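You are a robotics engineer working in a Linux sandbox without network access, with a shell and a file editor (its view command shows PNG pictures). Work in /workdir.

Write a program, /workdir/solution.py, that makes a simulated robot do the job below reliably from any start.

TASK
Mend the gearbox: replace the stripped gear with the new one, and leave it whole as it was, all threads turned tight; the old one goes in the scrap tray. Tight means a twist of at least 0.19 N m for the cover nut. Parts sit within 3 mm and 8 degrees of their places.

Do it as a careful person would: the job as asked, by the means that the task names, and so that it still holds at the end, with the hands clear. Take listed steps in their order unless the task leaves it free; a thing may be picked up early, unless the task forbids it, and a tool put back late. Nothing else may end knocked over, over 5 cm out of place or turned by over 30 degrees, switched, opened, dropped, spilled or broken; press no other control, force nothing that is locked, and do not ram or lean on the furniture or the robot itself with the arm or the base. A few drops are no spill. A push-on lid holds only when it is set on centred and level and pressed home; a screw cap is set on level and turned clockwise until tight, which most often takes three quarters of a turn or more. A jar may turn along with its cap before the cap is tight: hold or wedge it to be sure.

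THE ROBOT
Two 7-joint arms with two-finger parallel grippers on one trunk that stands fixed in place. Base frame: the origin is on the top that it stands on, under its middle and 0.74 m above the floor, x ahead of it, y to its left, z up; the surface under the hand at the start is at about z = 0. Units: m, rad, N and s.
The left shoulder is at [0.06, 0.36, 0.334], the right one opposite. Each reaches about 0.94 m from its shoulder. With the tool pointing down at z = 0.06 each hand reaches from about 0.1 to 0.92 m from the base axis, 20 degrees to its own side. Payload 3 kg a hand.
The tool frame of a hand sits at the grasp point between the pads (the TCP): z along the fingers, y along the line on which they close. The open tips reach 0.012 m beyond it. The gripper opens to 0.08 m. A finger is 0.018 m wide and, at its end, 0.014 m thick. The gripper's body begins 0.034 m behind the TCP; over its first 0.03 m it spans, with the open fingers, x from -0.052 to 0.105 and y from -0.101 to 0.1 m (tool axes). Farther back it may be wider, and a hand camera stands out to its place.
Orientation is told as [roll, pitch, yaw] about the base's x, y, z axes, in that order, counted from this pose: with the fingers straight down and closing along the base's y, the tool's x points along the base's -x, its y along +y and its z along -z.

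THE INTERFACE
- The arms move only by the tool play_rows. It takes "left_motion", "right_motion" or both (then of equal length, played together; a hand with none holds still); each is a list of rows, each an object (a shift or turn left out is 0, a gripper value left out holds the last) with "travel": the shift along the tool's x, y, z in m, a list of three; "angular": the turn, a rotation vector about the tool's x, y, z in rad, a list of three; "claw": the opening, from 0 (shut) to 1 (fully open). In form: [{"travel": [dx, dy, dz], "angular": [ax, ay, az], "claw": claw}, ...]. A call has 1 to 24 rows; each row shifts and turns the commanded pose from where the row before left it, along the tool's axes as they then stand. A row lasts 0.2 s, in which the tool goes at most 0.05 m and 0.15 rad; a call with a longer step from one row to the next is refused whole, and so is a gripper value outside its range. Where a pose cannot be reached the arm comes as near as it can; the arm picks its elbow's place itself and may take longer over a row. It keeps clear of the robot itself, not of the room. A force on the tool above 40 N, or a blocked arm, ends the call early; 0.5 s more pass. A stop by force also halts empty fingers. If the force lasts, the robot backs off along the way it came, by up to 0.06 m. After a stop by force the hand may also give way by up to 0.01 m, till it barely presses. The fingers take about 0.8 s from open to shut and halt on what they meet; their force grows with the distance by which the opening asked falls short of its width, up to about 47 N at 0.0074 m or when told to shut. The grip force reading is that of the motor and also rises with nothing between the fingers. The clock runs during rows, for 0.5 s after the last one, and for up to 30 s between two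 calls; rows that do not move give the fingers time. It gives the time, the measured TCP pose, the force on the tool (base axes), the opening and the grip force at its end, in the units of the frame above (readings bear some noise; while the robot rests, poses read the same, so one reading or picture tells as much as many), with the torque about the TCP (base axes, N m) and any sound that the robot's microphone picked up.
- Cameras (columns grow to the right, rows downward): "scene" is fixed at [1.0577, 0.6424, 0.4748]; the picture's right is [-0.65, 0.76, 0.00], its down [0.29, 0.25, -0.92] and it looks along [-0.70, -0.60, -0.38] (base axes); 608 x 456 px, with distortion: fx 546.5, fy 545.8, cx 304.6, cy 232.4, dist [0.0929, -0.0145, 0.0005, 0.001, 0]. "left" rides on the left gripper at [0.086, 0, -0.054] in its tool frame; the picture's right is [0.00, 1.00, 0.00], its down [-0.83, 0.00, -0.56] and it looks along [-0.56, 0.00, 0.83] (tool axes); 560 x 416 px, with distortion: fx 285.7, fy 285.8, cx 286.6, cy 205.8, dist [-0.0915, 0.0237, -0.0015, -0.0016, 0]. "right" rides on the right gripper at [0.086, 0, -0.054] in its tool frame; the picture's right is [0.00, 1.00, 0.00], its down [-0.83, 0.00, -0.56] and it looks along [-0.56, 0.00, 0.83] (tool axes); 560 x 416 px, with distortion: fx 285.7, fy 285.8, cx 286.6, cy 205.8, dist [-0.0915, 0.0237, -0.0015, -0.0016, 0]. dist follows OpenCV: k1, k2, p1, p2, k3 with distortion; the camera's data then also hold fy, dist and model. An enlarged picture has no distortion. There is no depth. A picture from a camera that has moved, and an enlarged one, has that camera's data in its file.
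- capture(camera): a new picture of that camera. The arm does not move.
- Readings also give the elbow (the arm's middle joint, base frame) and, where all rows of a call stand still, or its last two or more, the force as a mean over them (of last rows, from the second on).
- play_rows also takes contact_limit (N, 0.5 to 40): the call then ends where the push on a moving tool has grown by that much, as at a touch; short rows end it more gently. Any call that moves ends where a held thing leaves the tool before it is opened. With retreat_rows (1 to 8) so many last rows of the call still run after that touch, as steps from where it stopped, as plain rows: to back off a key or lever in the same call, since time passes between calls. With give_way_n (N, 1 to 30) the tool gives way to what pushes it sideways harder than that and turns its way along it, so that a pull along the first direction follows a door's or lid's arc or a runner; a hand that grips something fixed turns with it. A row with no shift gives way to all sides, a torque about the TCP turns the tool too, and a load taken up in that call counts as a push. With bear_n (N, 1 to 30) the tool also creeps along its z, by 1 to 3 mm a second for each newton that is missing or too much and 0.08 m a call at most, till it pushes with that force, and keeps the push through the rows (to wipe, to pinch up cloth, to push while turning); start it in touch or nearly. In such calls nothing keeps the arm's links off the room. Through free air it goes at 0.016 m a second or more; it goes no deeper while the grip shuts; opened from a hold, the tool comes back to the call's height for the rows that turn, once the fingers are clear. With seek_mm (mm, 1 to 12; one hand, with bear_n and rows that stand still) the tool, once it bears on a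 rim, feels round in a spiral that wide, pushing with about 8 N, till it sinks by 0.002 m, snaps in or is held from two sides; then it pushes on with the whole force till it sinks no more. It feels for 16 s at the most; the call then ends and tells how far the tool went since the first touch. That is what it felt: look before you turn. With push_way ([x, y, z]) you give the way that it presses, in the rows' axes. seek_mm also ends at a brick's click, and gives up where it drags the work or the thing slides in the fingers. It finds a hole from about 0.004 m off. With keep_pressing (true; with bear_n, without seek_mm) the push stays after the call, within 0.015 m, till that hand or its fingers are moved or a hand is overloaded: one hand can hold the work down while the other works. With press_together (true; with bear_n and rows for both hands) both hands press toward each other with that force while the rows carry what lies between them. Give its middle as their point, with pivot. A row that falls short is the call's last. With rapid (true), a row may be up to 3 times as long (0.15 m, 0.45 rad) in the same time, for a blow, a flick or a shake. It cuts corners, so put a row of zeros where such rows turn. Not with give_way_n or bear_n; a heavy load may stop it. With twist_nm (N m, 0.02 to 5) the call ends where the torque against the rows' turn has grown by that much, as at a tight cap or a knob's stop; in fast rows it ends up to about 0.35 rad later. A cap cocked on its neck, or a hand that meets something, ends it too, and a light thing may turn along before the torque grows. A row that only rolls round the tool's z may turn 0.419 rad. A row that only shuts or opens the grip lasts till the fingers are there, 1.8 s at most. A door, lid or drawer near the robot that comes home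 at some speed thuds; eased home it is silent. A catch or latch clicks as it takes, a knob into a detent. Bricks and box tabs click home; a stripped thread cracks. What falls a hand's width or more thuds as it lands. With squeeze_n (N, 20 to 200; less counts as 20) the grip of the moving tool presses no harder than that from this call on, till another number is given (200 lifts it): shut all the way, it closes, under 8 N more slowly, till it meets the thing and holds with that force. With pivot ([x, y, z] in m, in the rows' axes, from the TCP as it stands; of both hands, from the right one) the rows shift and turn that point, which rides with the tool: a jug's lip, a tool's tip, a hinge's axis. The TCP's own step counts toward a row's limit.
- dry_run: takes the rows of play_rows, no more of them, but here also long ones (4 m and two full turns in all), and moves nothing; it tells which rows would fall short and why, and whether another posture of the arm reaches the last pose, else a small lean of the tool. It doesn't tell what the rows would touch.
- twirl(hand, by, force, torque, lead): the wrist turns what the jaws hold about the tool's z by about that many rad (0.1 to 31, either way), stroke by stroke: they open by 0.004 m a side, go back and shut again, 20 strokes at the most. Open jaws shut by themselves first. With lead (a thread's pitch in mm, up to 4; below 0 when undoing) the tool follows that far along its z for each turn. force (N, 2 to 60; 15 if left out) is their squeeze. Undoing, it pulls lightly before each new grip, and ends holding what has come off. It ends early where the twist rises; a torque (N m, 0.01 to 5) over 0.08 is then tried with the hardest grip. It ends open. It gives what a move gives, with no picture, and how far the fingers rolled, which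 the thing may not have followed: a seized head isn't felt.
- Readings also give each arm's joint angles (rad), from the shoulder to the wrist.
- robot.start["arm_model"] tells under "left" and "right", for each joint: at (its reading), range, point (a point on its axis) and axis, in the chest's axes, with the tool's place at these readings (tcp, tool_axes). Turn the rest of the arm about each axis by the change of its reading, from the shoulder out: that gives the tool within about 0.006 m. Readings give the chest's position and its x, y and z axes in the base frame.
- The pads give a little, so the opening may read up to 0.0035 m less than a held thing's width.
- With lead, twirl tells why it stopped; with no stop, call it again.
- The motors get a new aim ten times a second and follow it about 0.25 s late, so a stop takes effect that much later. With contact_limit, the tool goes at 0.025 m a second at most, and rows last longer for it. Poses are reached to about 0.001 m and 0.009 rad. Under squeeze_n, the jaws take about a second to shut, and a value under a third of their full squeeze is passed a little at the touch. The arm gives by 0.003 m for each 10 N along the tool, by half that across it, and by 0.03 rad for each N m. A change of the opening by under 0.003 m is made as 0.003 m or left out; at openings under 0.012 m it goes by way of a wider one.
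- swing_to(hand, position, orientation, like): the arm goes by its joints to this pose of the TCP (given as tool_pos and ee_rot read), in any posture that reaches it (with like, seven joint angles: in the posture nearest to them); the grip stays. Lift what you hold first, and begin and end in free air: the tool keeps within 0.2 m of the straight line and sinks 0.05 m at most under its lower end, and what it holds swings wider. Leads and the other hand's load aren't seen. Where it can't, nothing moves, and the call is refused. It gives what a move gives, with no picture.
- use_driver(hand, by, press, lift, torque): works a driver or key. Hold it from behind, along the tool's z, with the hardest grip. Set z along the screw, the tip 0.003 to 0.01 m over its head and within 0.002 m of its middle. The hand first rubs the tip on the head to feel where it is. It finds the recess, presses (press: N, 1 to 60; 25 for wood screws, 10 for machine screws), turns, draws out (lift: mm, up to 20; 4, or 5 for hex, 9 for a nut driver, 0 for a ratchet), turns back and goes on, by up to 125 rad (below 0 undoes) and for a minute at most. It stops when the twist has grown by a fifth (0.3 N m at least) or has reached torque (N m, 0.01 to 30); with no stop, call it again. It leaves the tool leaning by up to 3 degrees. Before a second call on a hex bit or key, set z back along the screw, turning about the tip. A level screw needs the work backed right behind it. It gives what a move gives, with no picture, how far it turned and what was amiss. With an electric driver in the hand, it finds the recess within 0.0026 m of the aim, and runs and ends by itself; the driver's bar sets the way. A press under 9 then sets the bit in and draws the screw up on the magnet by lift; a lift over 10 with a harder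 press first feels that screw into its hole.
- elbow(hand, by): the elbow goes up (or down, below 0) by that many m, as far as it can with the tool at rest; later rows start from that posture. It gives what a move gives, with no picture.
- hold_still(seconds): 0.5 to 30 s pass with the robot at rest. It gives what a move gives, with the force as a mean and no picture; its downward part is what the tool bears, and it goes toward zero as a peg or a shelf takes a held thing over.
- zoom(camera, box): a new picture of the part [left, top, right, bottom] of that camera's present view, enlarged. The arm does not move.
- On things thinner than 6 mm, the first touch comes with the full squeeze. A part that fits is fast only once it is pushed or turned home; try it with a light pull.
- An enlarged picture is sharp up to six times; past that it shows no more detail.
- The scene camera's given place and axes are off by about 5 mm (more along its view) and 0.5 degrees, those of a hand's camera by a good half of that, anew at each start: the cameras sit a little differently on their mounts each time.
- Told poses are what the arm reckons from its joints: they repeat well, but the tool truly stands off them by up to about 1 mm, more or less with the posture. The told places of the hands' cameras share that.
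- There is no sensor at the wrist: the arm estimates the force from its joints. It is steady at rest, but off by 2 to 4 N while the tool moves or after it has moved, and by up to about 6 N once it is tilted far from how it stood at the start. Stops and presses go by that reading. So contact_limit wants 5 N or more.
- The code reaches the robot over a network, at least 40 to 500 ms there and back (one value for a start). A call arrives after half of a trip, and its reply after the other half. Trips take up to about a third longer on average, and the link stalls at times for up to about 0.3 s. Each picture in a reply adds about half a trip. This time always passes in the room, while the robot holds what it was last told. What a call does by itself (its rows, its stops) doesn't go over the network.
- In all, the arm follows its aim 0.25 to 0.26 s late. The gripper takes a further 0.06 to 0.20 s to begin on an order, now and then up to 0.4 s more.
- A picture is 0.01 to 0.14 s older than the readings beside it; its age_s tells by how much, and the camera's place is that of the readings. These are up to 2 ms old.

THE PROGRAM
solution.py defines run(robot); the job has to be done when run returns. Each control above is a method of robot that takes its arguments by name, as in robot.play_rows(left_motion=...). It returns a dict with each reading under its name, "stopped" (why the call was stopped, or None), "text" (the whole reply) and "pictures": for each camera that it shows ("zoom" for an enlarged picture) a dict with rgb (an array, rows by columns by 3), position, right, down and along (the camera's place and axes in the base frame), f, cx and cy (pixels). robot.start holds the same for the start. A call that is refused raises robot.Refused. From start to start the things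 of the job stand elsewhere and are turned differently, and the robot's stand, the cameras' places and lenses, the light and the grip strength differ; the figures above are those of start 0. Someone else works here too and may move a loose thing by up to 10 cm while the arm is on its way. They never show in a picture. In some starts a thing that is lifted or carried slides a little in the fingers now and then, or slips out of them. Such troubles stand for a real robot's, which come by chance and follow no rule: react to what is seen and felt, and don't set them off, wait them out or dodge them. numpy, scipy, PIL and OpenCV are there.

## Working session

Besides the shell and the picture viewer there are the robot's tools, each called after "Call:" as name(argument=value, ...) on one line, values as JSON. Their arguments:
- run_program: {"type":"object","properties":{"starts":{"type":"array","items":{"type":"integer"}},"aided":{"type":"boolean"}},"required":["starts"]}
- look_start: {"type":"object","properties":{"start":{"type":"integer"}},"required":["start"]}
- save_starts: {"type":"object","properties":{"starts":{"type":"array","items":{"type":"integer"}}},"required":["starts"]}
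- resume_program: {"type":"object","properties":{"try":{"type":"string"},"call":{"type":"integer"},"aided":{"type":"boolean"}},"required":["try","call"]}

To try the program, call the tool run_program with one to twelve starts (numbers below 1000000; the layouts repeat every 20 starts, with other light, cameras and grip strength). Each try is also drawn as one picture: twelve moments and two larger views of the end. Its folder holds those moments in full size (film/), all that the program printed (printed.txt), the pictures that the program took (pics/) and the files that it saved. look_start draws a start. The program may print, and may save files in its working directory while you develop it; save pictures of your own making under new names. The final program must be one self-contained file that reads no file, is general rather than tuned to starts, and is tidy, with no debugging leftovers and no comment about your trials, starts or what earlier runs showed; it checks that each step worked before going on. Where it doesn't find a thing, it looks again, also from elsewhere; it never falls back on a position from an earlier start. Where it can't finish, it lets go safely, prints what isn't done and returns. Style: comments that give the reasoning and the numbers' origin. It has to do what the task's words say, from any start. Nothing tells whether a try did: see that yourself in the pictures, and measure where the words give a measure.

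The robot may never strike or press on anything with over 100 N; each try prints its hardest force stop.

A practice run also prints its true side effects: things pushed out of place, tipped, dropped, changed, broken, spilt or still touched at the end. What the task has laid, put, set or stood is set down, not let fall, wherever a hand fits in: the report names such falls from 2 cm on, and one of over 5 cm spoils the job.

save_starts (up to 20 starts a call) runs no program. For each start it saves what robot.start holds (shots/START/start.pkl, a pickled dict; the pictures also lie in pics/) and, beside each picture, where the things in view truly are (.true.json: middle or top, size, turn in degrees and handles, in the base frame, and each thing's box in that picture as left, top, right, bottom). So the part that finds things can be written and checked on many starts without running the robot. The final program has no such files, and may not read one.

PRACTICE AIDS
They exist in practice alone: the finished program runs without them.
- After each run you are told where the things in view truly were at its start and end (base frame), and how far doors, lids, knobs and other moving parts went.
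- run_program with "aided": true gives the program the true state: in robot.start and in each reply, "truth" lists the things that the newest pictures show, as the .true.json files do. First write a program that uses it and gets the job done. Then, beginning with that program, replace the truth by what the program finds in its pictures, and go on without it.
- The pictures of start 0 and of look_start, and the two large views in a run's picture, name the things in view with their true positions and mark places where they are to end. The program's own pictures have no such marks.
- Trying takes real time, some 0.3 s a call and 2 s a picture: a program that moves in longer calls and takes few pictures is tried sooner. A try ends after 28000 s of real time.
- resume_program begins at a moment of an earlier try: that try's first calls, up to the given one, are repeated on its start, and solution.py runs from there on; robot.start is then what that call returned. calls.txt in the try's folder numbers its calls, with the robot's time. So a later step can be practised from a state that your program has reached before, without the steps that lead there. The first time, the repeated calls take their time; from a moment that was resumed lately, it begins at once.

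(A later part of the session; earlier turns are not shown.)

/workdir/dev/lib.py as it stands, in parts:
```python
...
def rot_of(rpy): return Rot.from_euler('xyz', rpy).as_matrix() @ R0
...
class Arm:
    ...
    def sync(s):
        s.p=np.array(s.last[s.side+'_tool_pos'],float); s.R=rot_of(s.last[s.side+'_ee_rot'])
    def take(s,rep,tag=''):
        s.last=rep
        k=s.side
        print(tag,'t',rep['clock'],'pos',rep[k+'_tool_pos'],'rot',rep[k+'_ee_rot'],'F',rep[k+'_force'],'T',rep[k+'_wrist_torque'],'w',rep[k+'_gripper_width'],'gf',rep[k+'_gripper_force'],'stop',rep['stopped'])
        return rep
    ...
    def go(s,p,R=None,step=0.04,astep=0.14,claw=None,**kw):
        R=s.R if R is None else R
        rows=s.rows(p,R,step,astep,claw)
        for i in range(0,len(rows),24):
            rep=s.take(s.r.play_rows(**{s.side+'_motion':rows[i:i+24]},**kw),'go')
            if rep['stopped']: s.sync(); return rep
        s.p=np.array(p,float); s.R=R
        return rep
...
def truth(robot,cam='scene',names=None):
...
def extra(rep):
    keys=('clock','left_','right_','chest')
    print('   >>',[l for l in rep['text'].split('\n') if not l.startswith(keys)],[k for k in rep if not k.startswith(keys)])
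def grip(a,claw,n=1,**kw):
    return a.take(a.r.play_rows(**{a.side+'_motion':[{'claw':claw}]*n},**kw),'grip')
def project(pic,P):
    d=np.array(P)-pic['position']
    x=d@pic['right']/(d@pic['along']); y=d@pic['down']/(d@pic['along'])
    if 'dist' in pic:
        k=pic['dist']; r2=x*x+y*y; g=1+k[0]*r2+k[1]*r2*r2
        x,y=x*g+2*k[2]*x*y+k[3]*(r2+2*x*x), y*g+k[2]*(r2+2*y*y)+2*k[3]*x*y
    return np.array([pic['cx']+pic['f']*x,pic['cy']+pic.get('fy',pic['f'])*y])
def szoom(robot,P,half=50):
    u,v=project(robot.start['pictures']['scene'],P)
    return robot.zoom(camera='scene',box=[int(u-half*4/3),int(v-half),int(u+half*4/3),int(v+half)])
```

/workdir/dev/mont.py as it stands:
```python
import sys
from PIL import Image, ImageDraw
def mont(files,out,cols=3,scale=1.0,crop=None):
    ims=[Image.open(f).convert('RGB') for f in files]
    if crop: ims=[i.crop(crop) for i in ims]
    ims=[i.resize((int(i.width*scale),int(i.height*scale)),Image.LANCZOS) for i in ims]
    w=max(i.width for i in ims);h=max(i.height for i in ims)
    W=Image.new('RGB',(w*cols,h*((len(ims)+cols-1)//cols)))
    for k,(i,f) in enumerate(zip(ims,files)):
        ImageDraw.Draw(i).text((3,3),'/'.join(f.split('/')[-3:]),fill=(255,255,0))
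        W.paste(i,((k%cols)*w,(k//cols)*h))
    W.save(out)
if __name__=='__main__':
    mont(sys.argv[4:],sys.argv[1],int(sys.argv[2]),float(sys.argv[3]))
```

```bash
cd /workdir; head -12 runs/003_start0/printed.txt; cat runs/003_start0/calls.txt; P=runs/003_start0/pics; ls $P/*.png; python3 dev/mont.py pics/b.png 3 1.1 $(ls $P/*_left.png $P/*zoom.png | grep -v 000_)
```

```text
go t 3.2 pos [0.4507, -0.2486, 0.45] rot [0.0, 0.0, 0.0] F [0.9, -1.3, -2.0] T [-0.02, 0.06, 0.01] w 0.08 gf 0.0 stop None
go t 5.2 pos [0.5156, 0.1122, 0.1696] rot [0.002, 0.002, 0.002] F [0.9, 0.3, 1.3] T [0.11, 0.25, 0.14] w 0.04 gf 0.0 stop None
go t 7.0 pos [0.5155, 0.1129, 0.1211] rot [0.0, 0.0, 0.002] F [0.4, -0.6, 2.0] T [0.15, 0.15, 0.14] w 0.04 gf 0.0 stop None
grip t 9.1 pos [0.5156, 0.1134, 0.1213] rot [0.0, 0.0, 0.002] F [1.5, -1.0, 1.9] T [0.25, 0.09, 0.2] w 0.0246 gf 27.7 stop None
   >> ["left joints allow a turn about the tool's z of: [4.887, -1.571]"] ['stopped', 'text', "left joints allow a turn about the tool's z of", 'truth', 'pictures']
     cover nut [0.664, 0.113, 0.114] -180.0 0 [0.102, 0.126] {}
     cover nut [0.516, 0.113, 0.114] -180.0 0 [0.102, 0.126] {}
     gearbox frame [0.59, 0.113, 0.062] -180.0 0 [0.011, 0.112] {}
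twirl t 28.1 pos [0.5161, 0.1136, 0.1214] rot [0.004, -0.001, 1.044] F [-0.4, 0.4, 0.6] T [-0.06, 0.0, 0.04] w 0.0386 gf 0.2 stop None
   >> ['fingers rolled: -3.142', 'strokes: 2'] ['stopped', 'text', 'fingers rolled', 'strokes', 'truth', 'pictures']
     cover nut [0.664, 0.113, 0.114] -180.0 0 [0.102, 0.126] {}
     cover nut [0.516, 0.113, 0.114] -1.0 0 [0.102, 0.126] {}
1 3.2 s play_rows
2 5.2 s play_rows
3 5.3 s capture
4 7.0 s play_rows
5 7.2 s capture
6 7.4 s zoom
7 9.1 s play_rows
8 9.2 s capture
9 9.4 s capture
10 28.1 s twirl
11 28.2 s capture
12 57.8 s twirl
13 57.9 s capture
14 87.5 s twirl
15 87.6 s capture
16 116.9 s twirl
17 117.0 s capture
18 146.6 s twirl
19 146.7 s capture
20 175.0 s twirl
21 175.1 s capture
22 175.3 s zoom
23 175.5 s capture
runs/003_start0/pics/000_left.png
runs/003_start0/pics/000_right.png
runs/003_start0/pics/000_scene.png
runs/003_start0/pics/004_left.png
runs/003_start0/pics/006_left.png
runs/003_start0/pics/007_zoom.png
runs/003_start0/pics/009_left.png
runs/003_start0/pics/010_scene.png
runs/003_start0/pics/013_scene.png
runs/003_start0/pics/016_scene.png
runs/003_start0/pics/019_scene.png
runs/003_start0/pics/022_scene.png
runs/003_start0/pics/025_scene.png
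runs/003_start0/pics/028_scene.png
runs/003_start0/pics/029_zoom.png
runs/003_start0/pics/030_left.png
```

View /workdir/pics/b.png

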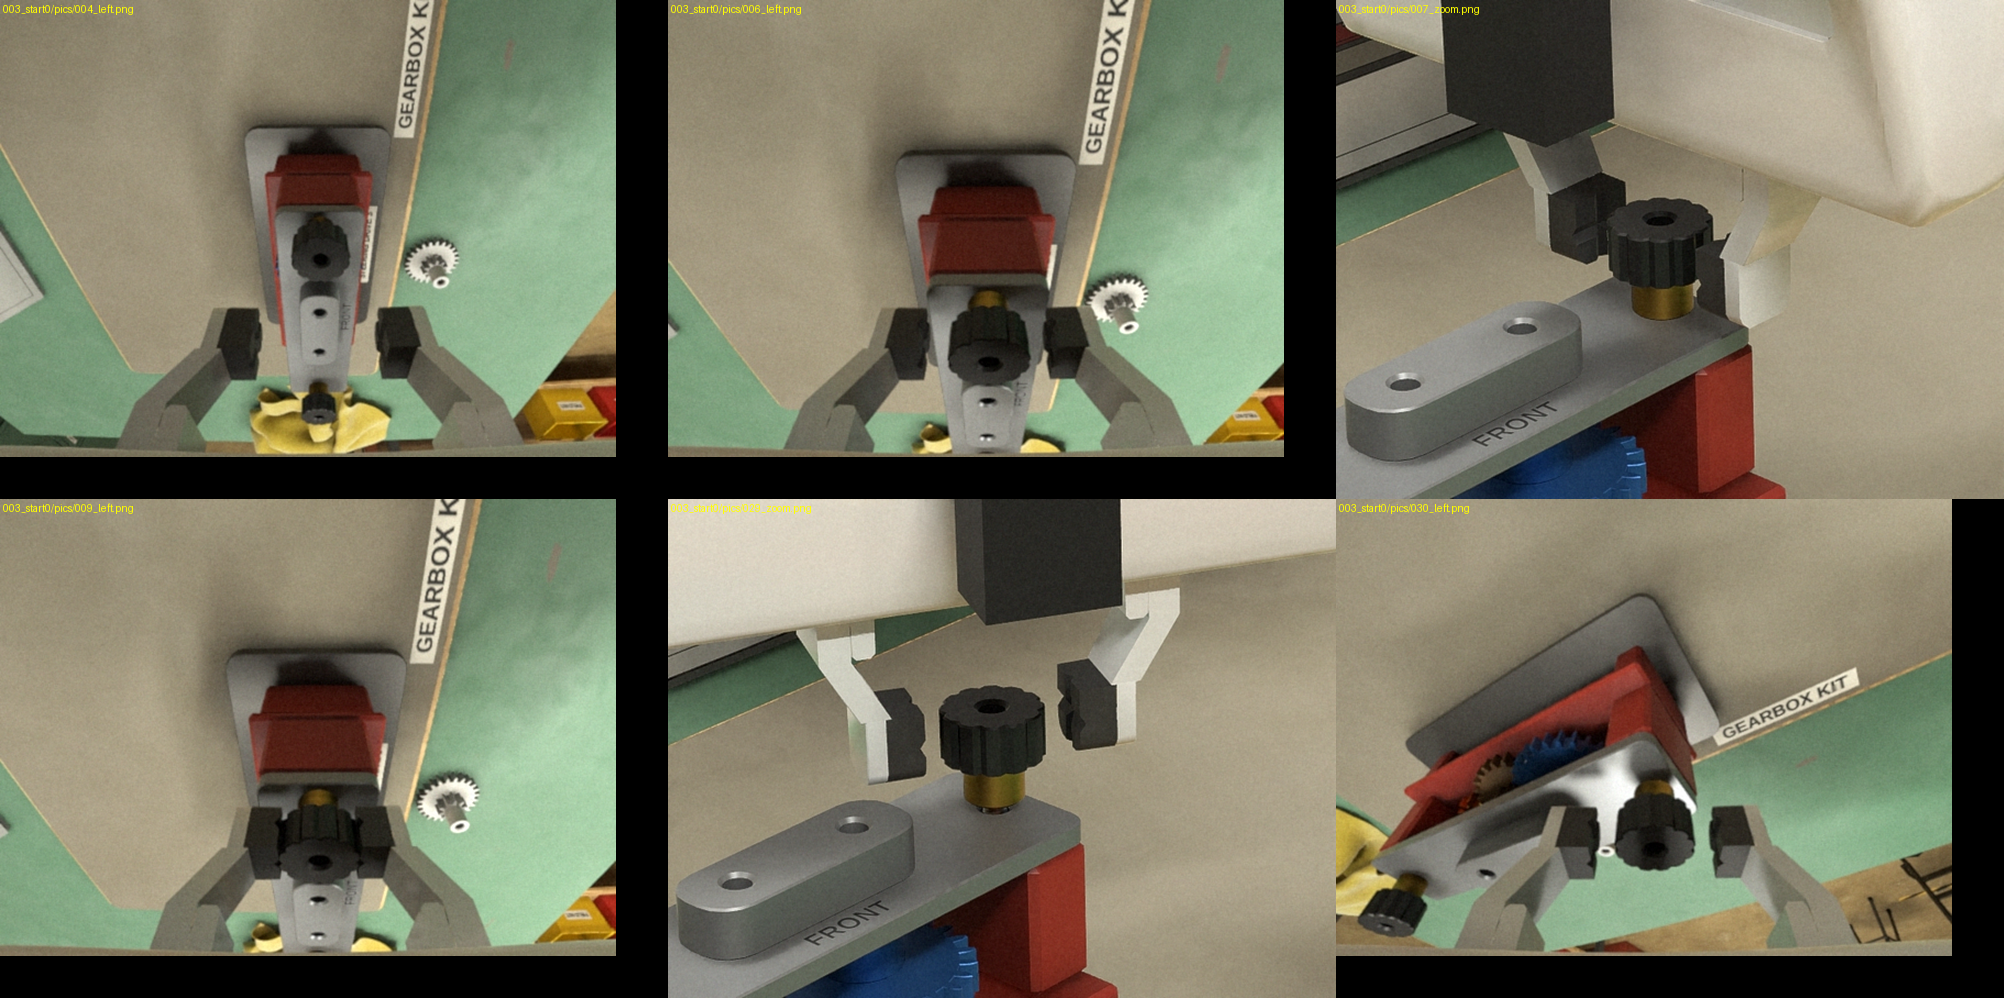

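```bash
cd /workdir; cat > dev/e3.py <<'E'
def run(robot):
    a=Arm(robot); b=Arm(robot,'right')
    a.go([0.516,0.1134,0.124])
    for i in range(3):
        r=a.take(robot.twirl(hand='left',by=-20,force=30,lead=-1.0),'twirl'); extra(r)
        truth(robot,names=['cover nut','gearbox frame'])
        if r['left_gripper_width']<0.027: break
    szoom(robot,[0.516,0.113,0.12],40)
    robot.capture(camera='left')
    a.sync()
    a.go(a.p+[0,0,0.03],step=0.005)
    truth(robot,names=['cover nut','gearbox frame'])
    szoom(robot,[0.516,0.113,0.12],40)
    robot.capture(camera='left')
E
cat dev/lib.py dev/e3.py > solution.py
```

```text
(no output)
```

Call:
resume_program(try="003_start0", call=23, aided=true)

```text
start 0: the program crashed; ended at 303 s after 5 calls; force stops 0; side effects: gearbox nut2 is still touched; picture: runs/004_start0/film.png
truly, at the start (base frame, m): new gear middle [0.621, 0.221, 0.017], turned -67.0 degrees; output gear middle [0.563, 0.113, 0.083], turned -180.0 degrees; gearbox cover middle [0.59, 0.113, 0.106], turned -180.0 degrees; cover nut middle [0.664, 0.113, 0.114], turned -180.0 degrees; cover nut middle [0.516, 0.113, 0.114], turned -180.0 degrees; stripped gear middle [0.599, 0.111, 0.078], turned -180.0 degrees; scrap tray top [0.16, 0.125, 0.015], turned -180.0 degrees; gearbox leaflet middle [0.459, -0.274, 0.133], turned 179.0 degrees; gearbox frame middle [0.59, 0.113, 0.062], turned -180.0 degrees; gearbox kit board middle [0.45, 0.03, 0.011], turned -180.0 degrees; duster middle [0.939, 0.107, 0.017], its own corners [[0.971, 0.078, 0.001], [0.849, 0.043, 0.004], [0.849, 0.072, 0.001], [0.983, 0.212, 0.002]], 33% lying open
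truly, at the end (base frame, m): new gear middle [0.621, 0.221, 0.017], turned -67.0 degrees; output gear middle [0.563, 0.114, 0.083], turned 180.0 degrees; gearbox cover middle [0.59, 0.113, 0.106], turned 180.0 degrees; cover nut middle [0.664, 0.113, 0.114], turned 180.0 degrees; cover nut middle [0.516, 0.113, 0.125], turned -47.0 degrees; stripped gear middle [0.599, 0.111, 0.078], turned 180.0 degrees; scrap tray top [0.16, 0.125, 0.015], turned -180.0 degrees; gearbox frame middle [0.59, 0.113, 0.062], turned 180.0 degrees; gearbox kit board middle [0.45, 0.03, 0.011], turned -180.0 degrees; gearbox leaflet middle [0.459, -0.274, 0.133], turned 179.0 degrees; scrap tray middle [0.16, 0.125, 0.025], turned -180.0 degrees; duster middle [0.939, 0.107, 0.017], its own corners [[0.971, 0.078, 0.001], [0.849, 0.043, 0.004], [0.849, 0.072, 0.001], [0.983, 0.212, 0.002]], 33% lying open
go t 176.4 pos [0.5163, 0.1138, 0.1245] rot [0.0, -0.005, 1.061] F [0.1, -0.9, 1.3] T [0.33, 0.07, 0.28] w 0.0386 gf 0.1 stop None
twirl t 242.8 pos [0.5161, 0.1136, 0.1276] rot [0.007, -0.001, 1.246] F [0.8, 0.0, 0.3] T [0.04, 0.16, 0.02] w 0.0386 gf 0.0 stop None
   >> ['fingers rolled: -8.57', 'strokes: 6'] ['stopped', 'text', 'fingers rolled', 'strokes', 'truth', 'pictures']
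     cover nut [0.664, 0.113, 0.114] 180.0 0 [0.102, 0.126] {}
     cover nut [0.516, 0.113, 0.118] -47.0 0 [0.106, 0.13] {}
     gearbox frame [0.59, 0.113, 0.062] 180.0 0 [0.011, 0.112] {}
twirl t 303.0 pos [0.5162, 0.1132, 0.1347] rot [-0.002, -0.002, 1.251] F [1.0, 0.5, 0.3] T [0.03, 0.13, -0.07] w 0.0246 gf 26.6 stop it has come off its thread and is still held
   >> ['fingers rolled: -12.566', 'strokes: 5', 'stopped: it has come off its thread and is still held'] ['stopped', 'text', 'fingers rolled', 'strokes', 'truth', 'pictures']
     cover nut [0.664, 0.113, 0.114] 180.0 0 [0.102, 0.126] {}
     cover nut [0.516, 0.113, 0.125] -47.0 1 [0.113, 0.137] {}
     gearbox frame [0.59, 0.113, 0.062] 180.0 0 [0.011, 0.112] {}
Traceback (most recent call last):
  File "solution.py", line 66, in run
    szoom(robot,[0.516,0.113,0.12],40)
    ~~~~~^^^^^^^^^^^^^^^^^^^^^^^^^^^^^
  File "solution.py", line 57, in szoom
    u,v=project(robot.start['pictures']['scene'],P)
                ~~~~~~~~~~~~~~~~~~~~~~~^^^^^^^^^
KeyError: 'scene'
```

```bash
cd /workdir; cat runs/004_start0/calls.txt | tail -8; python3 - <<'E'
import re
s=open('dev/lib.py').read()
s=s.replace("u,v=project(robot.start['pictures']['scene'],P)","u,v=project(SC0,P)")
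s+='''
SC0={'position': np.array([1.0577, 0.6424, 0.4748]), 'right': np.array([-0.6477,  0.7619,  0.    ]), 'down': np.array([ 0.2924,  0.2485, -0.9234]), 'along': np.array([-0.7036, -0.5981, -0.3838]), 'f': 546.5, 'cx': 304.6, 'cy': 232.4, 'fy': 545.8, 'dist': np.array([ 0.0929, -0.0145,  0.0005,  0.001 ,  0.    ])}
def hzoom(robot,box=(190,220,390,370),cam='left'):
    return robot.zoom(camera=cam,box=list(box))
'''
open('dev/lib.py','w').write(s)
E
cat > dev/e3.py <<'E'
def run(robot):
    a=Arm(robot); b=Arm(robot,'right')
    szoom(robot,[0.516,0.113,0.12],40)
    hzoom(robot)
    p0=a.p.copy()
    a.go(a.p+[0,0,0.03],step=0.005)
    truth(robot,names=['cover nut','gearbox frame'])
    szoom(robot,[0.516,0.113,0.12],40)
    hzoom(robot)
    a.go(p0,rot_of([0,0,1.25]),step=0.01)
    a.go(p0-[0,0,0.015],step=0.002,contact_limit=5)
    truth(robot,names=['cover nut'])
    szoom(robot,[0.516,0.113,0.12],40)
    hzoom(robot)
    for i in range(8):
        r=a.take(robot.twirl(hand='left',by=12,force=30,lead=1.0,torque=0.25),'twirl'); extra(r)
        truth(robot,names=['cover nut'])
        if r['stopped']: break
    szoom(robot,[0.516,0.113,0.12],40)
    hzoom(robot)
E
cat dev/lib.py dev/e3.py > solution.py
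```

```text
21 175.1 s capture
22 175.3 s zoom
23 175.5 s capture
24 176.4 s play_rows
25 242.8 s twirl
26 242.9 s capture
27 303.0 s twirl
28 303.1 s capture
```

Call:
resume_program(try="004_start0", call=28, aided=true)

```text
start 0: the program ran to its end; ended at 482 s after 21 calls; force stops 0; side effects: none; picture: runs/005_start0/film.png
truly, at the start (base frame, m): new gear middle [0.621, 0.221, 0.017], turned -67.0 degrees; output gear middle [0.563, 0.113, 0.083], turned -180.0 degrees; gearbox cover middle [0.59, 0.113, 0.106], turned -180.0 degrees; cover nut middle [0.664, 0.113, 0.114], turned -180.0 degrees; cover nut middle [0.516, 0.113, 0.114], turned -180.0 degrees; stripped gear middle [0.599, 0.111, 0.078], turned -180.0 degrees; scrap tray top [0.16, 0.125, 0.015], turned -180.0 degrees; gearbox leaflet middle [0.459, -0.274, 0.133], turned 179.0 degrees; gearbox frame middle [0.59, 0.113, 0.062], turned -180.0 degrees; gearbox kit board middle [0.45, 0.03, 0.011], turned -180.0 degrees; duster middle [0.939, 0.107, 0.017], its own corners [[0.971, 0.078, 0.001], [0.849, 0.043, 0.004], [0.849, 0.072, 0.001], [0.983, 0.212, 0.002]], 33% lying open
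truly, at the end (base frame, m): new gear middle [0.621, 0.221, 0.017], turned -67.0 degrees; output gear middle [0.562, 0.114, 0.083], turned -180.0 degrees; gearbox cover middle [0.589, 0.114, 0.106], turned 180.0 degrees; cover nut middle [0.663, 0.114, 0.114], turned 180.0 degrees; cover nut middle [0.515, 0.113, 0.114], turned -61.0 degrees; stripped gear middle [0.599, 0.112, 0.078], turned -180.0 degrees; scrap tray top [0.16, 0.125, 0.015], turned -180.0 degrees; gearbox frame middle [0.589, 0.114, 0.062], turned -180.0 degrees; gearbox kit board middle [0.45, 0.03, 0.011], turned -180.0 degrees; gearbox leaflet middle [0.459, -0.274, 0.133], turned 179.0 degrees; scrap tray middle [0.16, 0.125, 0.025], turned -180.0 degrees; duster middle [0.939, 0.107, 0.017], its own corners [[0.971, 0.078, 0.001], [0.849, 0.043, 0.004], [0.849, 0.072, 0.001], [0.983, 0.212, 0.002]], 33% lying open
go t 305.4 pos [0.5158, 0.1134, 0.1649] rot [0.0, -0.002, 1.252] F [-0.2, 0.7, -0.2] T [0.05, 0.12, -0.07] w 0.0246 gf 26.4 stop None
     cover nut [0.664, 0.113, 0.114] 180.0 0 [0.102, 0.126] {}
     cover nut [0.516, 0.114, 0.156] -47.0 1 [0.143, 0.168] {}
     gearbox frame [0.59, 0.113, 0.062] 180.0 0 [0.011, 0.112] {}
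go t 307.3 pos [0.5158, 0.1135, 0.1344] rot [-0.002, -0.002, 1.252] F [0.3, -0.1, 0.4] T [0.07, 0.12, 0.23] w 0.0246 gf 26.0 stop None
go t 308.8 pos [0.5159, 0.1136, 0.1298] rot [0.0, -0.002, 1.252] F [-0.2, 0.1, 1.8] T [0.05, 0.12, 0.16] w 0.0246 gf 25.2 stop stopped in row 4 (left hand): the force on the tool changed by as much as was asked; the commanded pose now lies on the row's line, as far along as the tool got
     cover nut [0.664, 0.113, 0.114] 180.0 0 [0.102, 0.126] {}
     cover nut [0.516, 0.114, 0.12] -46.0 0 [0.108, 0.132] {}
twirl t 351.1 pos [0.516, 0.1137, 0.1281] rot [0.002, 0.0, -1.333] F [1.0, 0.0, 0.4] T [0.14, 0.19, 0.05] w 0.0386 gf 0.1 stop None
   >> ['fingers rolled: 12.008', 'strokes: 5'] ['stopped', 'text', 'fingers rolled', 'strokes', 'truth', 'pictures']
     cover nut [0.664, 0.113, 0.114] 180.0 0 [0.102, 0.126] {}
     cover nut [0.516, 0.114, 0.118] -12.0 0 [0.106, 0.13] {}
twirl t 394.6 pos [0.5156, 0.1136, 0.1266] rot [0.005, 0.007, 2.367] F [0.0, 0.1, 1.5] T [0.22, 0.16, 0.09] w 0.0389 gf 0.2 stop None
   >> ['fingers rolled: 12.008', 'strokes: 5'] ['stopped', 'text', 'fingers rolled', 'strokes', 'truth', 'pictures']
     cover nut [0.663, 0.114, 0.114] 180.0 0 [0.102, 0.126] {}
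     cover nut [0.515, 0.114, 0.116] 22.0 0 [0.104, 0.128] {}
twirl t 456.5 pos [0.5156, 0.1137, 0.1276] rot [0.014, 0.0, 2.916] F [0.6, 0.0, 0.5] T [0.03, 0.17, 0.11] w 0.0587 gf 0.0 stop None
   >> ['fingers rolled: 12.008', 'strokes: 5'] ['stopped', 'text', 'fingers rolled', 'strokes', 'truth', 'pictures']
     cover nut [0.663, 0.114, 0.114] 180.0 0 [0.102, 0.126] {}
     cover nut [0.515, 0.114, 0.114] 54.0 0 [0.102, 0.126] {}
twirl t 481.5 pos [0.5155, 0.113, 0.1275] rot [0.0, -0.017, -1.187] F [0.3, 0.0, 1.5] T [0.23, 0.04, 0.02] w 0.0382 gf 0.1 stop the twist at the wrist rose to the torque asked for
   >> ['fingers rolled: 1.571', 'strokes: 3', 'stopped: the twist at the wrist rose to the torque asked for'] ['stopped', 'text', 'fingers rolled', 'strokes', 'truth', 'pictures']
     cover nut [0.663, 0.114, 0.114] 180.0 0 [0.102, 0.126] {}
     cover nut [0.515, 0.113, 0.114] -61.0 0 [0.102, 0.126] {}
```

```bash
cd /workdir; cat runs/005_start0/printed.txt; P=runs/005_start0/pics; python3 dev/mont.py pics/b.png 4 0.8 $(ls $P/*zoom.png)
```

```text
go t 305.4 pos [0.5158, 0.1134, 0.1649] rot [0.0, -0.002, 1.252] F [-0.2, 0.7, -0.2] T [0.05, 0.12, -0.07] w 0.0246 gf 26.4 stop None
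     cover nut [0.664, 0.113, 0.114] 180.0 0 [0.102, 0.126] {}
     cover nut [0.516, 0.114, 0.156] -47.0 1 [0.143, 0.168] {}
     gearbox frame [0.59, 0.113, 0.062] 180.0 0 [0.011, 0.112] {}
go t 307.3 pos [0.5158, 0.1135, 0.1344] rot [-0.002, -0.002, 1.252] F [0.3, -0.1, 0.4] T [0.07, 0.12, 0.23] w 0.0246 gf 26.0 stop None
go t 308.8 pos [0.5159, 0.1136, 0.1298] rot [0.0, -0.002, 1.252] F [-0.2, 0.1, 1.8] T [0.05, 0.12, 0.16] w 0.0246 gf 25.2 stop stopped in row 4 (left hand): the force on the tool changed by as much as was asked; the commanded pose now lies on the row's line, as far along as the tool got
     cover nut [0.664, 0.113, 0.114] 180.0 0 [0.102, 0.126] {}
     cover nut [0.516, 0.114, 0.12] -46.0 0 [0.108, 0.132] {}
twirl t 351.1 pos [0.516, 0.1137, 0.1281] rot [0.002, 0.0, -1.333] F [1.0, 0.0, 0.4] T [0.14, 0.19, 0.05] w 0.0386 gf 0.1 stop None
   >> ['fingers rolled: 12.008', 'strokes: 5'] ['stopped', 'text', 'fingers rolled', 'strokes', 'truth', 'pictures']
     cover nut [0.664, 0.113, 0.114] 180.0 0 [0.102, 0.126] {}
     cover nut [0.516, 0.114, 0.118] -12.0 0 [0.106, 0.13] {}
twirl t 394.6 pos [0.5156, 0.1136, 0.1266] rot [0.005, 0.007, 2.367] F [0.0, 0.1, 1.5] T [0.22, 0.16, 0.09] w 0.0389 gf 0.2 stop None
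   >> ['fingers rolled: 12.008', 'strokes: 5'] ['stopped', 'text', 'fingers rolled', 'strokes', 'truth', 'pictures']
     cover nut [0.663, 0.114, 0.114] 180.0 0 [0.102, 0.126] {}
     cover nut [0.515, 0.114, 0.116] 22.0 0 [0.104, 0.128] {}
twirl t 456.5 pos [0.5156, 0.1137, 0.1276] rot [0.014, 0.0, 2.916] F [0.6, 0.0, 0.5] T [0.03, 0.17, 0.11] w 0.0587 gf 0.0 stop None
   >> ['fingers rolled: 12.008', 'strokes: 5'] ['stopped', 'text', 'fingers rolled', 'strokes', 'truth', 'pictures']
     cover nut [0.663, 0.114, 0.114] 180.0 0 [0.102, 0.126] {}
     cover nut [0.515, 0.114, 0.114] 54.0 0 [0.102, 0.126] {}
twirl t 481.5 pos [0.5155, 0.113, 0.1275] rot [0.0, -0.017, -1.187] F [0.3, 0.0, 1.5] T [0.23, 0.04, 0.02] w 0.0382 gf 0.1 stop the twist at the wrist rose to the torque asked for
   >> ['fingers rolled: 1.571', 'strokes: 3', 'stopped: the twist at the wrist rose to the torque asked for'] ['stopped', 'text', 'fingers rolled', 'strokes', 'truth', 'pictures']
     cover nut [0.663, 0.114, 0.114] 180.0 0 [0.102, 0.126] {}
     cover nut [0.515, 0.113, 0.114] -61.0 0 [0.102, 0.126] {}
```

View /workdir/pics/b.png

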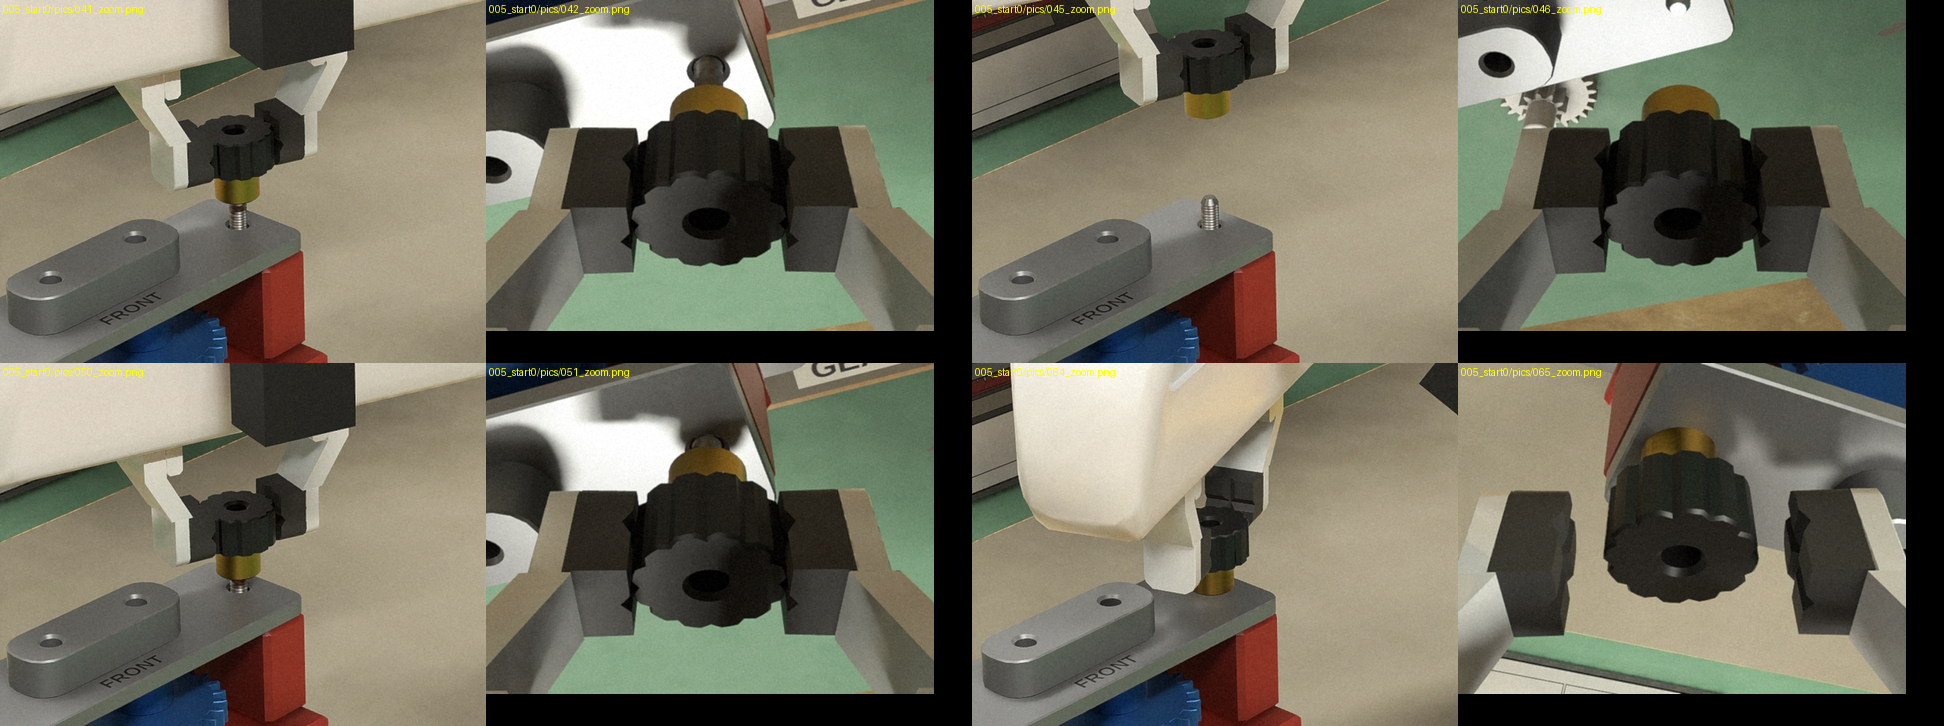

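```bash
cd /workdir; cat > dev/e4.py <<'E'
def run(robot):
    a=Arm(robot); b=Arm(robot,'right')
    a.go([0.516,0.1135,0.17],rot_of([0,0,0]),claw=0.5)
    a.go([0.516,0.1135,0.121],step=0.02)
    r=grip(a,0,squeeze_n=200)
    def turn(d,n=1,**kw):
        r=robot.play_rows(left_motion=[{'angular':[0,0,d/n]}]*n,**kw)
        print('%+.2f'%d,'t',r['clock'],'yaw',r['left_ee_rot'][2],'pos',r['left_tool_pos'],'F',r['left_force'],'T',r['left_wrist_torque'],'w',r['left_gripper_width'],r['left_gripper_force'],r['stopped'],[l for l in r['text'].split('\n') if not l.startswith(('clock','left','right','chest','stopped'))])
    for i in range(3): turn(0)
    for i in range(6): turn(-0.03)
    for i in range(10): turn(-0.1)
    truth(robot,names=['cover nut','gearbox frame'])
    for i in range(12): turn(0.1)
    truth(robot,names=['cover nut','gearbox frame'])
    for j in range(3):
        for i in range(4): turn(0.08)
        truth(robot,names=['cover nut','gearbox frame'])
E
cat dev/lib.py dev/e4.py > solution.py
```

```text
(no output)
```

Call:
run_program(starts=[0], aided=true)

```text
start 0: the program ran to its end; ended at 42 s after 51 calls; force stops 0; side effects: gearbox nut2 is still touched; picture: runs/006_start0/film.png
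truly, at the start (base frame, m): new gear middle [0.621, 0.221, 0.017], turned -67.0 degrees; output gear middle [0.563, 0.113, 0.083], turned -180.0 degrees; gearbox cover middle [0.59, 0.113, 0.106], turned -180.0 degrees; cover nut middle [0.664, 0.113, 0.114], turned -180.0 degrees; cover nut middle [0.516, 0.113, 0.114], turned -180.0 degrees; stripped gear middle [0.599, 0.111, 0.078], turned -180.0 degrees; scrap tray top [0.16, 0.125, 0.015], turned -180.0 degrees; gearbox leaflet middle [0.459, -0.274, 0.133], turned 179.0 degrees; gearbox frame middle [0.59, 0.113, 0.062], turned -180.0 degrees; gearbox kit board middle [0.45, 0.03, 0.011], turned -180.0 degrees; duster middle [0.939, 0.107, 0.017], its own corners [[0.971, 0.078, 0.001], [0.849, 0.043, 0.004], [0.849, 0.072, 0.001], [0.983, 0.212, 0.002]], 33% lying open
truly, at the end (base frame, m): new gear middle [0.621, 0.221, 0.017], turned -67.0 degrees; output gear middle [0.563, 0.113, 0.083], turned -180.0 degrees; gearbox cover middle [0.59, 0.113, 0.106], turned -180.0 degrees; cover nut middle [0.664, 0.113, 0.114], turned -180.0 degrees; cover nut middle [0.516, 0.113, 0.114], turned 154.0 degrees; stripped gear middle [0.599, 0.111, 0.078], turned -180.0 degrees; scrap tray top [0.16, 0.125, 0.015], turned -180.0 degrees; gearbox frame middle [0.59, 0.113, 0.062], turned -180.0 degrees; gearbox kit board middle [0.45, 0.03, 0.011], turned -180.0 degrees; gearbox leaflet middle [0.459, -0.274, 0.133], turned 179.0 degrees; scrap tray middle [0.16, 0.125, 0.025], turned -180.0 degrees; duster middle [0.939, 0.107, 0.017], its own corners [[0.971, 0.078, 0.001], [0.849, 0.043, 0.004], [0.849, 0.072, 0.001], [0.983, 0.212, 0.002]], 33% lying open
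42 46.8 None []
+0.10 t 28.9 yaw 0.176 pos [0.5157, 0.1134, 0.121] F [-0.1, 1.6, 0.9] T [0.16, 0.03, 0.23] w 0.0242 47.0 None []
+0.10 t 29.7 yaw 0.082 pos [0.5157, 0.1135, 0.121] F [0.7, -0.2, 0.0] T [0.04, 0.16, -0.05] w 0.0242 47.4 None []
+0.10 t 30.5 yaw -0.021 pos [0.5157, 0.1135, 0.121] F [-1.4, 0.5, 1.1] T [0.04, -0.21, 0.14] w 0.0242 47.6 None []
     cover nut [0.664, 0.113, 0.114] -180.0 0 [0.102, 0.126] {}
     cover nut [0.516, 0.113, 0.114] 179.0 0 [0.102, 0.126] {}
     gearbox frame [0.59, 0.113, 0.062] -180.0 0 [0.011, 0.112] {}
+0.08 t 31.6 yaw -0.098 pos [0.5157, 0.1136, 0.121] F [0.0, -0.9, 1.1] T [0.19, -0.05, 0.36] w 0.0242 46.9 None []
+0.08 t 32.4 yaw -0.174 pos [0.5157, 0.1136, 0.121] F [0.8, -0.5, 1.6] T [0.02, 0.04, 0.2] w 0.0242 47.3 None []
+0.08 t 33.2 yaw -0.251 pos [0.5157, 0.1136, 0.121] F [0.2, 0.3, 1.1] T [-0.02, 0.23, 0.55] w 0.0244 47.2 None []
+0.08 t 34.1 yaw -0.33 pos [0.5158, 0.1136, 0.121] F [1.5, -1.2, 0.7] T [0.13, 0.1, 0.56] w 0.0244 46.9 None []
     cover nut [0.664, 0.113, 0.114] -180.0 0 [0.102, 0.126] {}
     cover nut [0.516, 0.113, 0.114] 163.0 0 [0.102, 0.126] {}
     gearbox frame [0.59, 0.113, 0.062] -180.0 0 [0.011, 0.112] {}
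+0.08 t 35.2 yaw -0.41 pos [0.5157, 0.1137, 0.121] F [1.3, 0.1, 0.8] T [0.17, -0.06, 0.59] w 0.0244 47.1 None []
+0.08 t 36.1 yaw -0.483 pos [0.5157, 0.1137, 0.121] F [1.1, 0.3, 0.6] T [-0.05, 0.01, 0.68] w 0.0244 47.3 None []
+0.08 t 36.9 yaw -0.571 pos [0.5158, 0.1137, 0.121] F [0.9, 0.1, 0.3] T [0.2, -0.07, 0.64] w 0.0242 47.4 None []
+0.08 t 37.7 yaw -0.649 pos [0.5163, 0.1131, 0.1211] F [1.0, 2.0, 2.3] T [-0.13, 0.39, 0.47] w 0.0244 47.0 None []
     cover nut [0.664, 0.113, 0.114] -180.0 0 [0.102, 0.126] {}
     cover nut [0.516, 0.113, 0.114] 154.0 0 [0.102, 0.126] {}
     gearbox frame [0.59, 0.113, 0.062] -180.0 0 [0.011, 0.112] {}
+0.08 t 38.8 yaw -0.729 pos [0.5163, 0.113, 0.1211] F [0.0, -0.6, 1.8] T [0.04, 0.24, 0.24] w 0.0244 47.6 None []
+0.08 t 39.6 yaw -0.811 pos [0.5163, 0.113, 0.1211] F [0.4, -0.2, 1.4] T [0.38, -0.02, 0.34] w 0.0246 46.9 None []
+0.08 t 40.5 yaw -0.889 pos [0.5163, 0.113, 0.1211] F [0.0, -0.4, 2.0] T [-0.12, 0.05, 0.52] w 0.0246 47.3 None []
+0.08 t 41.3 yaw -0.969 pos [0.5162, 0.113, 0.1211] F [0.2, -1.1, 1.2] T [0.13, 0.3, 0.31] w 0.0244 47.1 None []
     cover nut [0.664, 0.113, 0.114] -180.0 0 [0.102, 0.126] {}
     cover nut [0.516, 0.113, 0.114] 154.0 0 [0.102, 0.126] {}
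     gearbox frame [0.59, 0.113, 0.062] -180.0 0 [0.011, 0.112] {}
```

```bash
cd /workdir; cat runs/006_start0/printed.txt
```

```text
go t 2.0 pos [0.5153, 0.1122, 0.1697] rot [0.002, 0.002, 0.002] F [0.5, 0.5, 1.8] T [0.02, 0.14, 0.09] w 0.04 gf 0.1 stop None
go t 3.2 pos [0.5156, 0.1129, 0.1207] rot [0.0, 0.0, 0.0] F [1.0, -0.2, 2.2] T [0.11, 0.13, 0.08] w 0.04 gf 0.0 stop None
grip t 4.3 pos [0.5157, 0.1135, 0.121] rot [0.0, 0.0, 0.002] F [1.8, 1.1, 2.3] T [0.08, 0.0, 0.05] w 0.0242 gf 46.5 stop None
+0.00 t 5.1 yaw 0.002 pos [0.5157, 0.1135, 0.121] F [1.2, 2.2, 2.4] T [0.25, 0.23, 0.18] w 0.0242 47.5 None []
+0.00 t 5.9 yaw 0.002 pos [0.5157, 0.1135, 0.121] F [0.0, 2.7, 4.1] T [0.11, 0.22, 0.01] w 0.0242 46.9 None []
+0.00 t 6.8 yaw 0.002 pos [0.5157, 0.1135, 0.121] F [1.0, 2.7, 2.7] T [0.43, 0.15, 0.19] w 0.0242 47.1 None []
-0.03 t 7.6 yaw 0.028 pos [0.5157, 0.1135, 0.121] F [1.2, 1.3, 1.5] T [-0.02, 0.02, 0.22] w 0.0242 46.8 None []
-0.03 t 8.4 yaw 0.054 pos [0.5157, 0.1135, 0.121] F [0.9, 0.9, 1.3] T [-0.03, -0.01, 0.26] w 0.0242 46.9 None []
-0.03 t 9.3 yaw 0.091 pos [0.5157, 0.1135, 0.121] F [0.8, -0.5, 2.6] T [0.05, 0.24, 0.03] w 0.0242 47.1 None []
-0.03 t 10.1 yaw 0.115 pos [0.5157, 0.1135, 0.121] F [-1.0, 0.6, 3.7] T [0.0, 0.17, 0.08] w 0.0242 47.1 None []
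-0.03 t 10.9 yaw 0.145 pos [0.5157, 0.1135, 0.121] F [0.2, -0.1, 2.0] T [-0.1, 0.02, 0.2] w 0.0242 47.4 None []
-0.03 t 11.8 yaw 0.175 pos [0.5157, 0.1134, 0.121] F [0.5, -0.3, 1.6] T [0.06, 0.29, 0.06] w 0.0242 46.9 None []
-0.10 t 12.6 yaw 0.279 pos [0.5157, 0.1134, 0.121] F [0.4, 0.5, 2.2] T [0.01, 0.23, 0.15] w 0.0242 47.4 None []
-0.10 t 13.4 yaw 0.379 pos [0.5157, 0.1134, 0.121] F [0.4, -0.3, 0.9] T [0.2, 0.09, -0.01] w 0.0242 46.7 None []
-0.10 t 14.2 yaw 0.482 pos [0.5157, 0.1133, 0.121] F [-0.2, 0.6, 1.1] T [0.04, 0.06, 0.17] w 0.0242 47.2 None []
-0.10 t 15.1 yaw 0.58 pos [0.5157, 0.1133, 0.121] F [0.0, 0.0, 1.7] T [-0.09, 0.08, 0.12] w 0.0242 46.6 None []
-0.10 t 15.9 yaw 0.682 pos [0.5158, 0.1133, 0.1211] F [0.6, -0.1, 1.2] T [0.1, -0.01, 0.16] w 0.0242 47.3 None []
-0.10 t 16.8 yaw 0.775 pos [0.5158, 0.1132, 0.1211] F [-0.6, -0.6, 1.4] T [0.12, -0.04, 0.11] w 0.0242 46.3 None []
-0.10 t 17.6 yaw 0.878 pos [0.5158, 0.1132, 0.1211] F [0.5, -0.1, 1.1] T [0.06, -0.01, 0.22] w 0.0242 47.1 None []
-0.10 t 18.7 yaw 0.977 pos [0.5159, 0.1132, 0.1211] F [0.2, -1.0, 0.3] T [0.19, 0.01, 0.26] w 0.0242 46.8 None []
-0.10 t 19.5 yaw 1.079 pos [0.5159, 0.1132, 0.1211] F [0.3, -0.4, 1.2] T [-0.01, 0.08, -0.05] w 0.0242 46.9 None []
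-0.10 t 20.4 yaw 1.182 pos [0.5159, 0.1131, 0.1211] F [0.3, -0.4, 1.3] T [0.14, 0.06, 0.08] w 0.0242 47.0 None []
     cover nut [0.664, 0.113, 0.114] -180.0 0 [0.102, 0.126] {}
     cover nut [0.516, 0.113, 0.114] -113.0 0 [0.102, 0.126] {}
     gearbox frame [0.59, 0.113, 0.062] -180.0 0 [0.011, 0.112] {}
+0.10 t 21.4 yaw 1.075 pos [0.5159, 0.1132, 0.1211] F [0.4, 0.1, 0.9] T [0.02, 0.03, -0.13] w 0.0242 46.7 None []
+0.10 t 22.2 yaw 0.983 pos [0.5159, 0.1132, 0.1211] F [0.6, 0.5, 0.7] T [-0.08, 0.13, 0.05] w 0.0242 46.9 None []
+0.10 t 23.1 yaw 0.876 pos [0.5158, 0.1132, 0.1211] F [-0.5, 0.4, 1.3] T [-0.01, -0.01, 0.12] w 0.0242 47.4 None []
+0.10 t 23.9 yaw 0.78 pos [0.5158, 0.1132, 0.1211] F [0.0, -0.1, 1.4] T [0.12, 0.15, 0.13] w 0.0242 47.2 None []
+0.10 t 24.7 yaw 0.677 pos [0.5158, 0.1133, 0.1211] F [0.5, 0.4, 1.0] T [0.05, 0.08, 0.18] w 0.0242 47.3 None []
+0.10 t 25.6 yaw 0.581 pos [0.5157, 0.1133, 0.121] F [1.1, 1.1, 1.1] T [-0.11, 0.31, 0.15] w 0.0242 47.4 None []
+0.10 t 26.4 yaw 0.476 pos [0.5157, 0.1133, 0.121] F [1.3, 0.1, 1.7] T [-0.07, 0.13, 0.01] w 0.0242 46.8 None []
+0.10 t 27.2 yaw 0.377 pos [0.5157, 0.1134, 0.121] F [0.3, 0.6, 0.4] T [0.16, 0.08, 0.1] w 0.0242 47.2 None []
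+0.10 t 28.0 yaw 0.281 pos [0.5157, 0.1134, 0.121] F [1.1, 0.0, -0.1] T [0.14, 0.09, 0.25] w 0.0242 46.8 None []
+0.10 t 28.9 yaw 0.176 pos [0.5157, 0.1134, 0.121] F [-0.1, 1.6, 0.9] T [0.16, 0.03, 0.23] w 0.0242 47.0 None []
+0.10 t 29.7 yaw 0.082 pos [0.5157, 0.1135, 0.121] F [0.7, -0.2, 0.0] T [0.04, 0.16, -0.05] w 0.0242 47.4 None []
+0.10 t 30.5 yaw -0.021 pos [0.5157, 0.1135, 0.121] F [-1.4, 0.5, 1.1] T [0.04, -0.21, 0.14] w 0.0242 47.6 None []
     cover nut [0.664, 0.113, 0.114] -180.0 0 [0.102, 0.126] {}
     cover nut [0.516, 0.113, 0.114] 179.0 0 [0.102, 0.126] {}
     gearbox frame [0.59, 0.113, 0.062] -180.0 0 [0.011, 0.112] {}
+0.08 t 31.6 yaw -0.098 pos [0.5157, 0.1136, 0.121] F [0.0, -0.9, 1.1] T [0.19, -0.05, 0.36] w 0.0242 46.9 None []
+0.08 t 32.4 yaw -0.174 pos [0.5157, 0.1136, 0.121] F [0.8, -0.5, 1.6] T [0.02, 0.04, 0.2] w 0.0242 47.3 None []
+0.08 t 33.2 yaw -0.251 pos [0.5157, 0.1136, 0.121] F [0.2, 0.3, 1.1] T [-0.02, 0.23, 0.55] w 0.0244 47.2 None []
+0.08 t 34.1 yaw -0.33 pos [0.5158, 0.1136, 0.121] F [1.5, -1.2, 0.7] T [0.13, 0.1, 0.56] w 0.0244 46.9 None []
     cover nut [0.664, 0.113, 0.114] -180.0 0 [0.102, 0.126] {}
     cover nut [0.516, 0.113, 0.114] 163.0 0 [0.102, 0.126] {}
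     gearbox frame [0.59, 0.113, 0.062] -180.0 0 [0.011, 0.112] {}
+0.08 t 35.2 yaw -0.41 pos [0.5157, 0.1137, 0.121] F [1.3, 0.1, 0.8] T [0.17, -0.06, 0.59] w 0.0244 47.1 None []
+0.08 t 36.1 yaw -0.483 pos [0.5157, 0.1137, 0.121] F [1.1, 0.3, 0.6] T [-0.05, 0.01, 0.68] w 0.0244 47.3 None []
+0.08 t 36.9 yaw -0.571 pos [0.5158, 0.1137, 0.121] F [0.9, 0.1, 0.3] T [0.2, -0.07, 0.64] w 0.0242 47.4 None []
+0.08 t 37.7 yaw -0.649 pos [0.5163, 0.1131, 0.1211] F [1.0, 2.0, 2.3] T [-0.13, 0.39, 0.47] w 0.0244 47.0 None []
     cover nut [0.664, 0.113, 0.114] -180.0 0 [0.102, 0.126] {}
     cover nut [0.516, 0.113, 0.114] 154.0 0 [0.102, 0.126] {}
     gearbox frame [0.59, 0.113, 0.062] -180.0 0 [0.011, 0.112] {}
+0.08 t 38.8 yaw -0.729 pos [0.5163, 0.113, 0.1211] F [0.0, -0.6, 1.8] T [0.04, 0.24, 0.24] w 0.0244 47.6 None []
+0.08 t 39.6 yaw -0.811 pos [0.5163, 0.113, 0.1211] F [0.4, -0.2, 1.4] T [0.38, -0.02, 0.34] w 0.0246 46.9 None []
+0.08 t 40.5 yaw -0.889 pos [0.5163, 0.113, 0.1211] F [0.0, -0.4, 2.0] T [-0.12, 0.05, 0.52] w 0.0246 47.3 None []
+0.08 t 41.3 yaw -0.969 pos [0.5162, 0.113, 0.1211] F [0.2, -1.1, 1.2] T [0.13, 0.3, 0.31] w 0.0244 47.1 None []
     cover nut [0.664, 0.113, 0.114] -180.0 0 [0.102, 0.126] {}
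     cover nut [0.516, 0.113, 0.114] 154.0 0 [0.102, 0.126] {}
     gearbox frame [0.59, 0.113, 0.062] -180.0 0 [0.011, 0.112] {}
```

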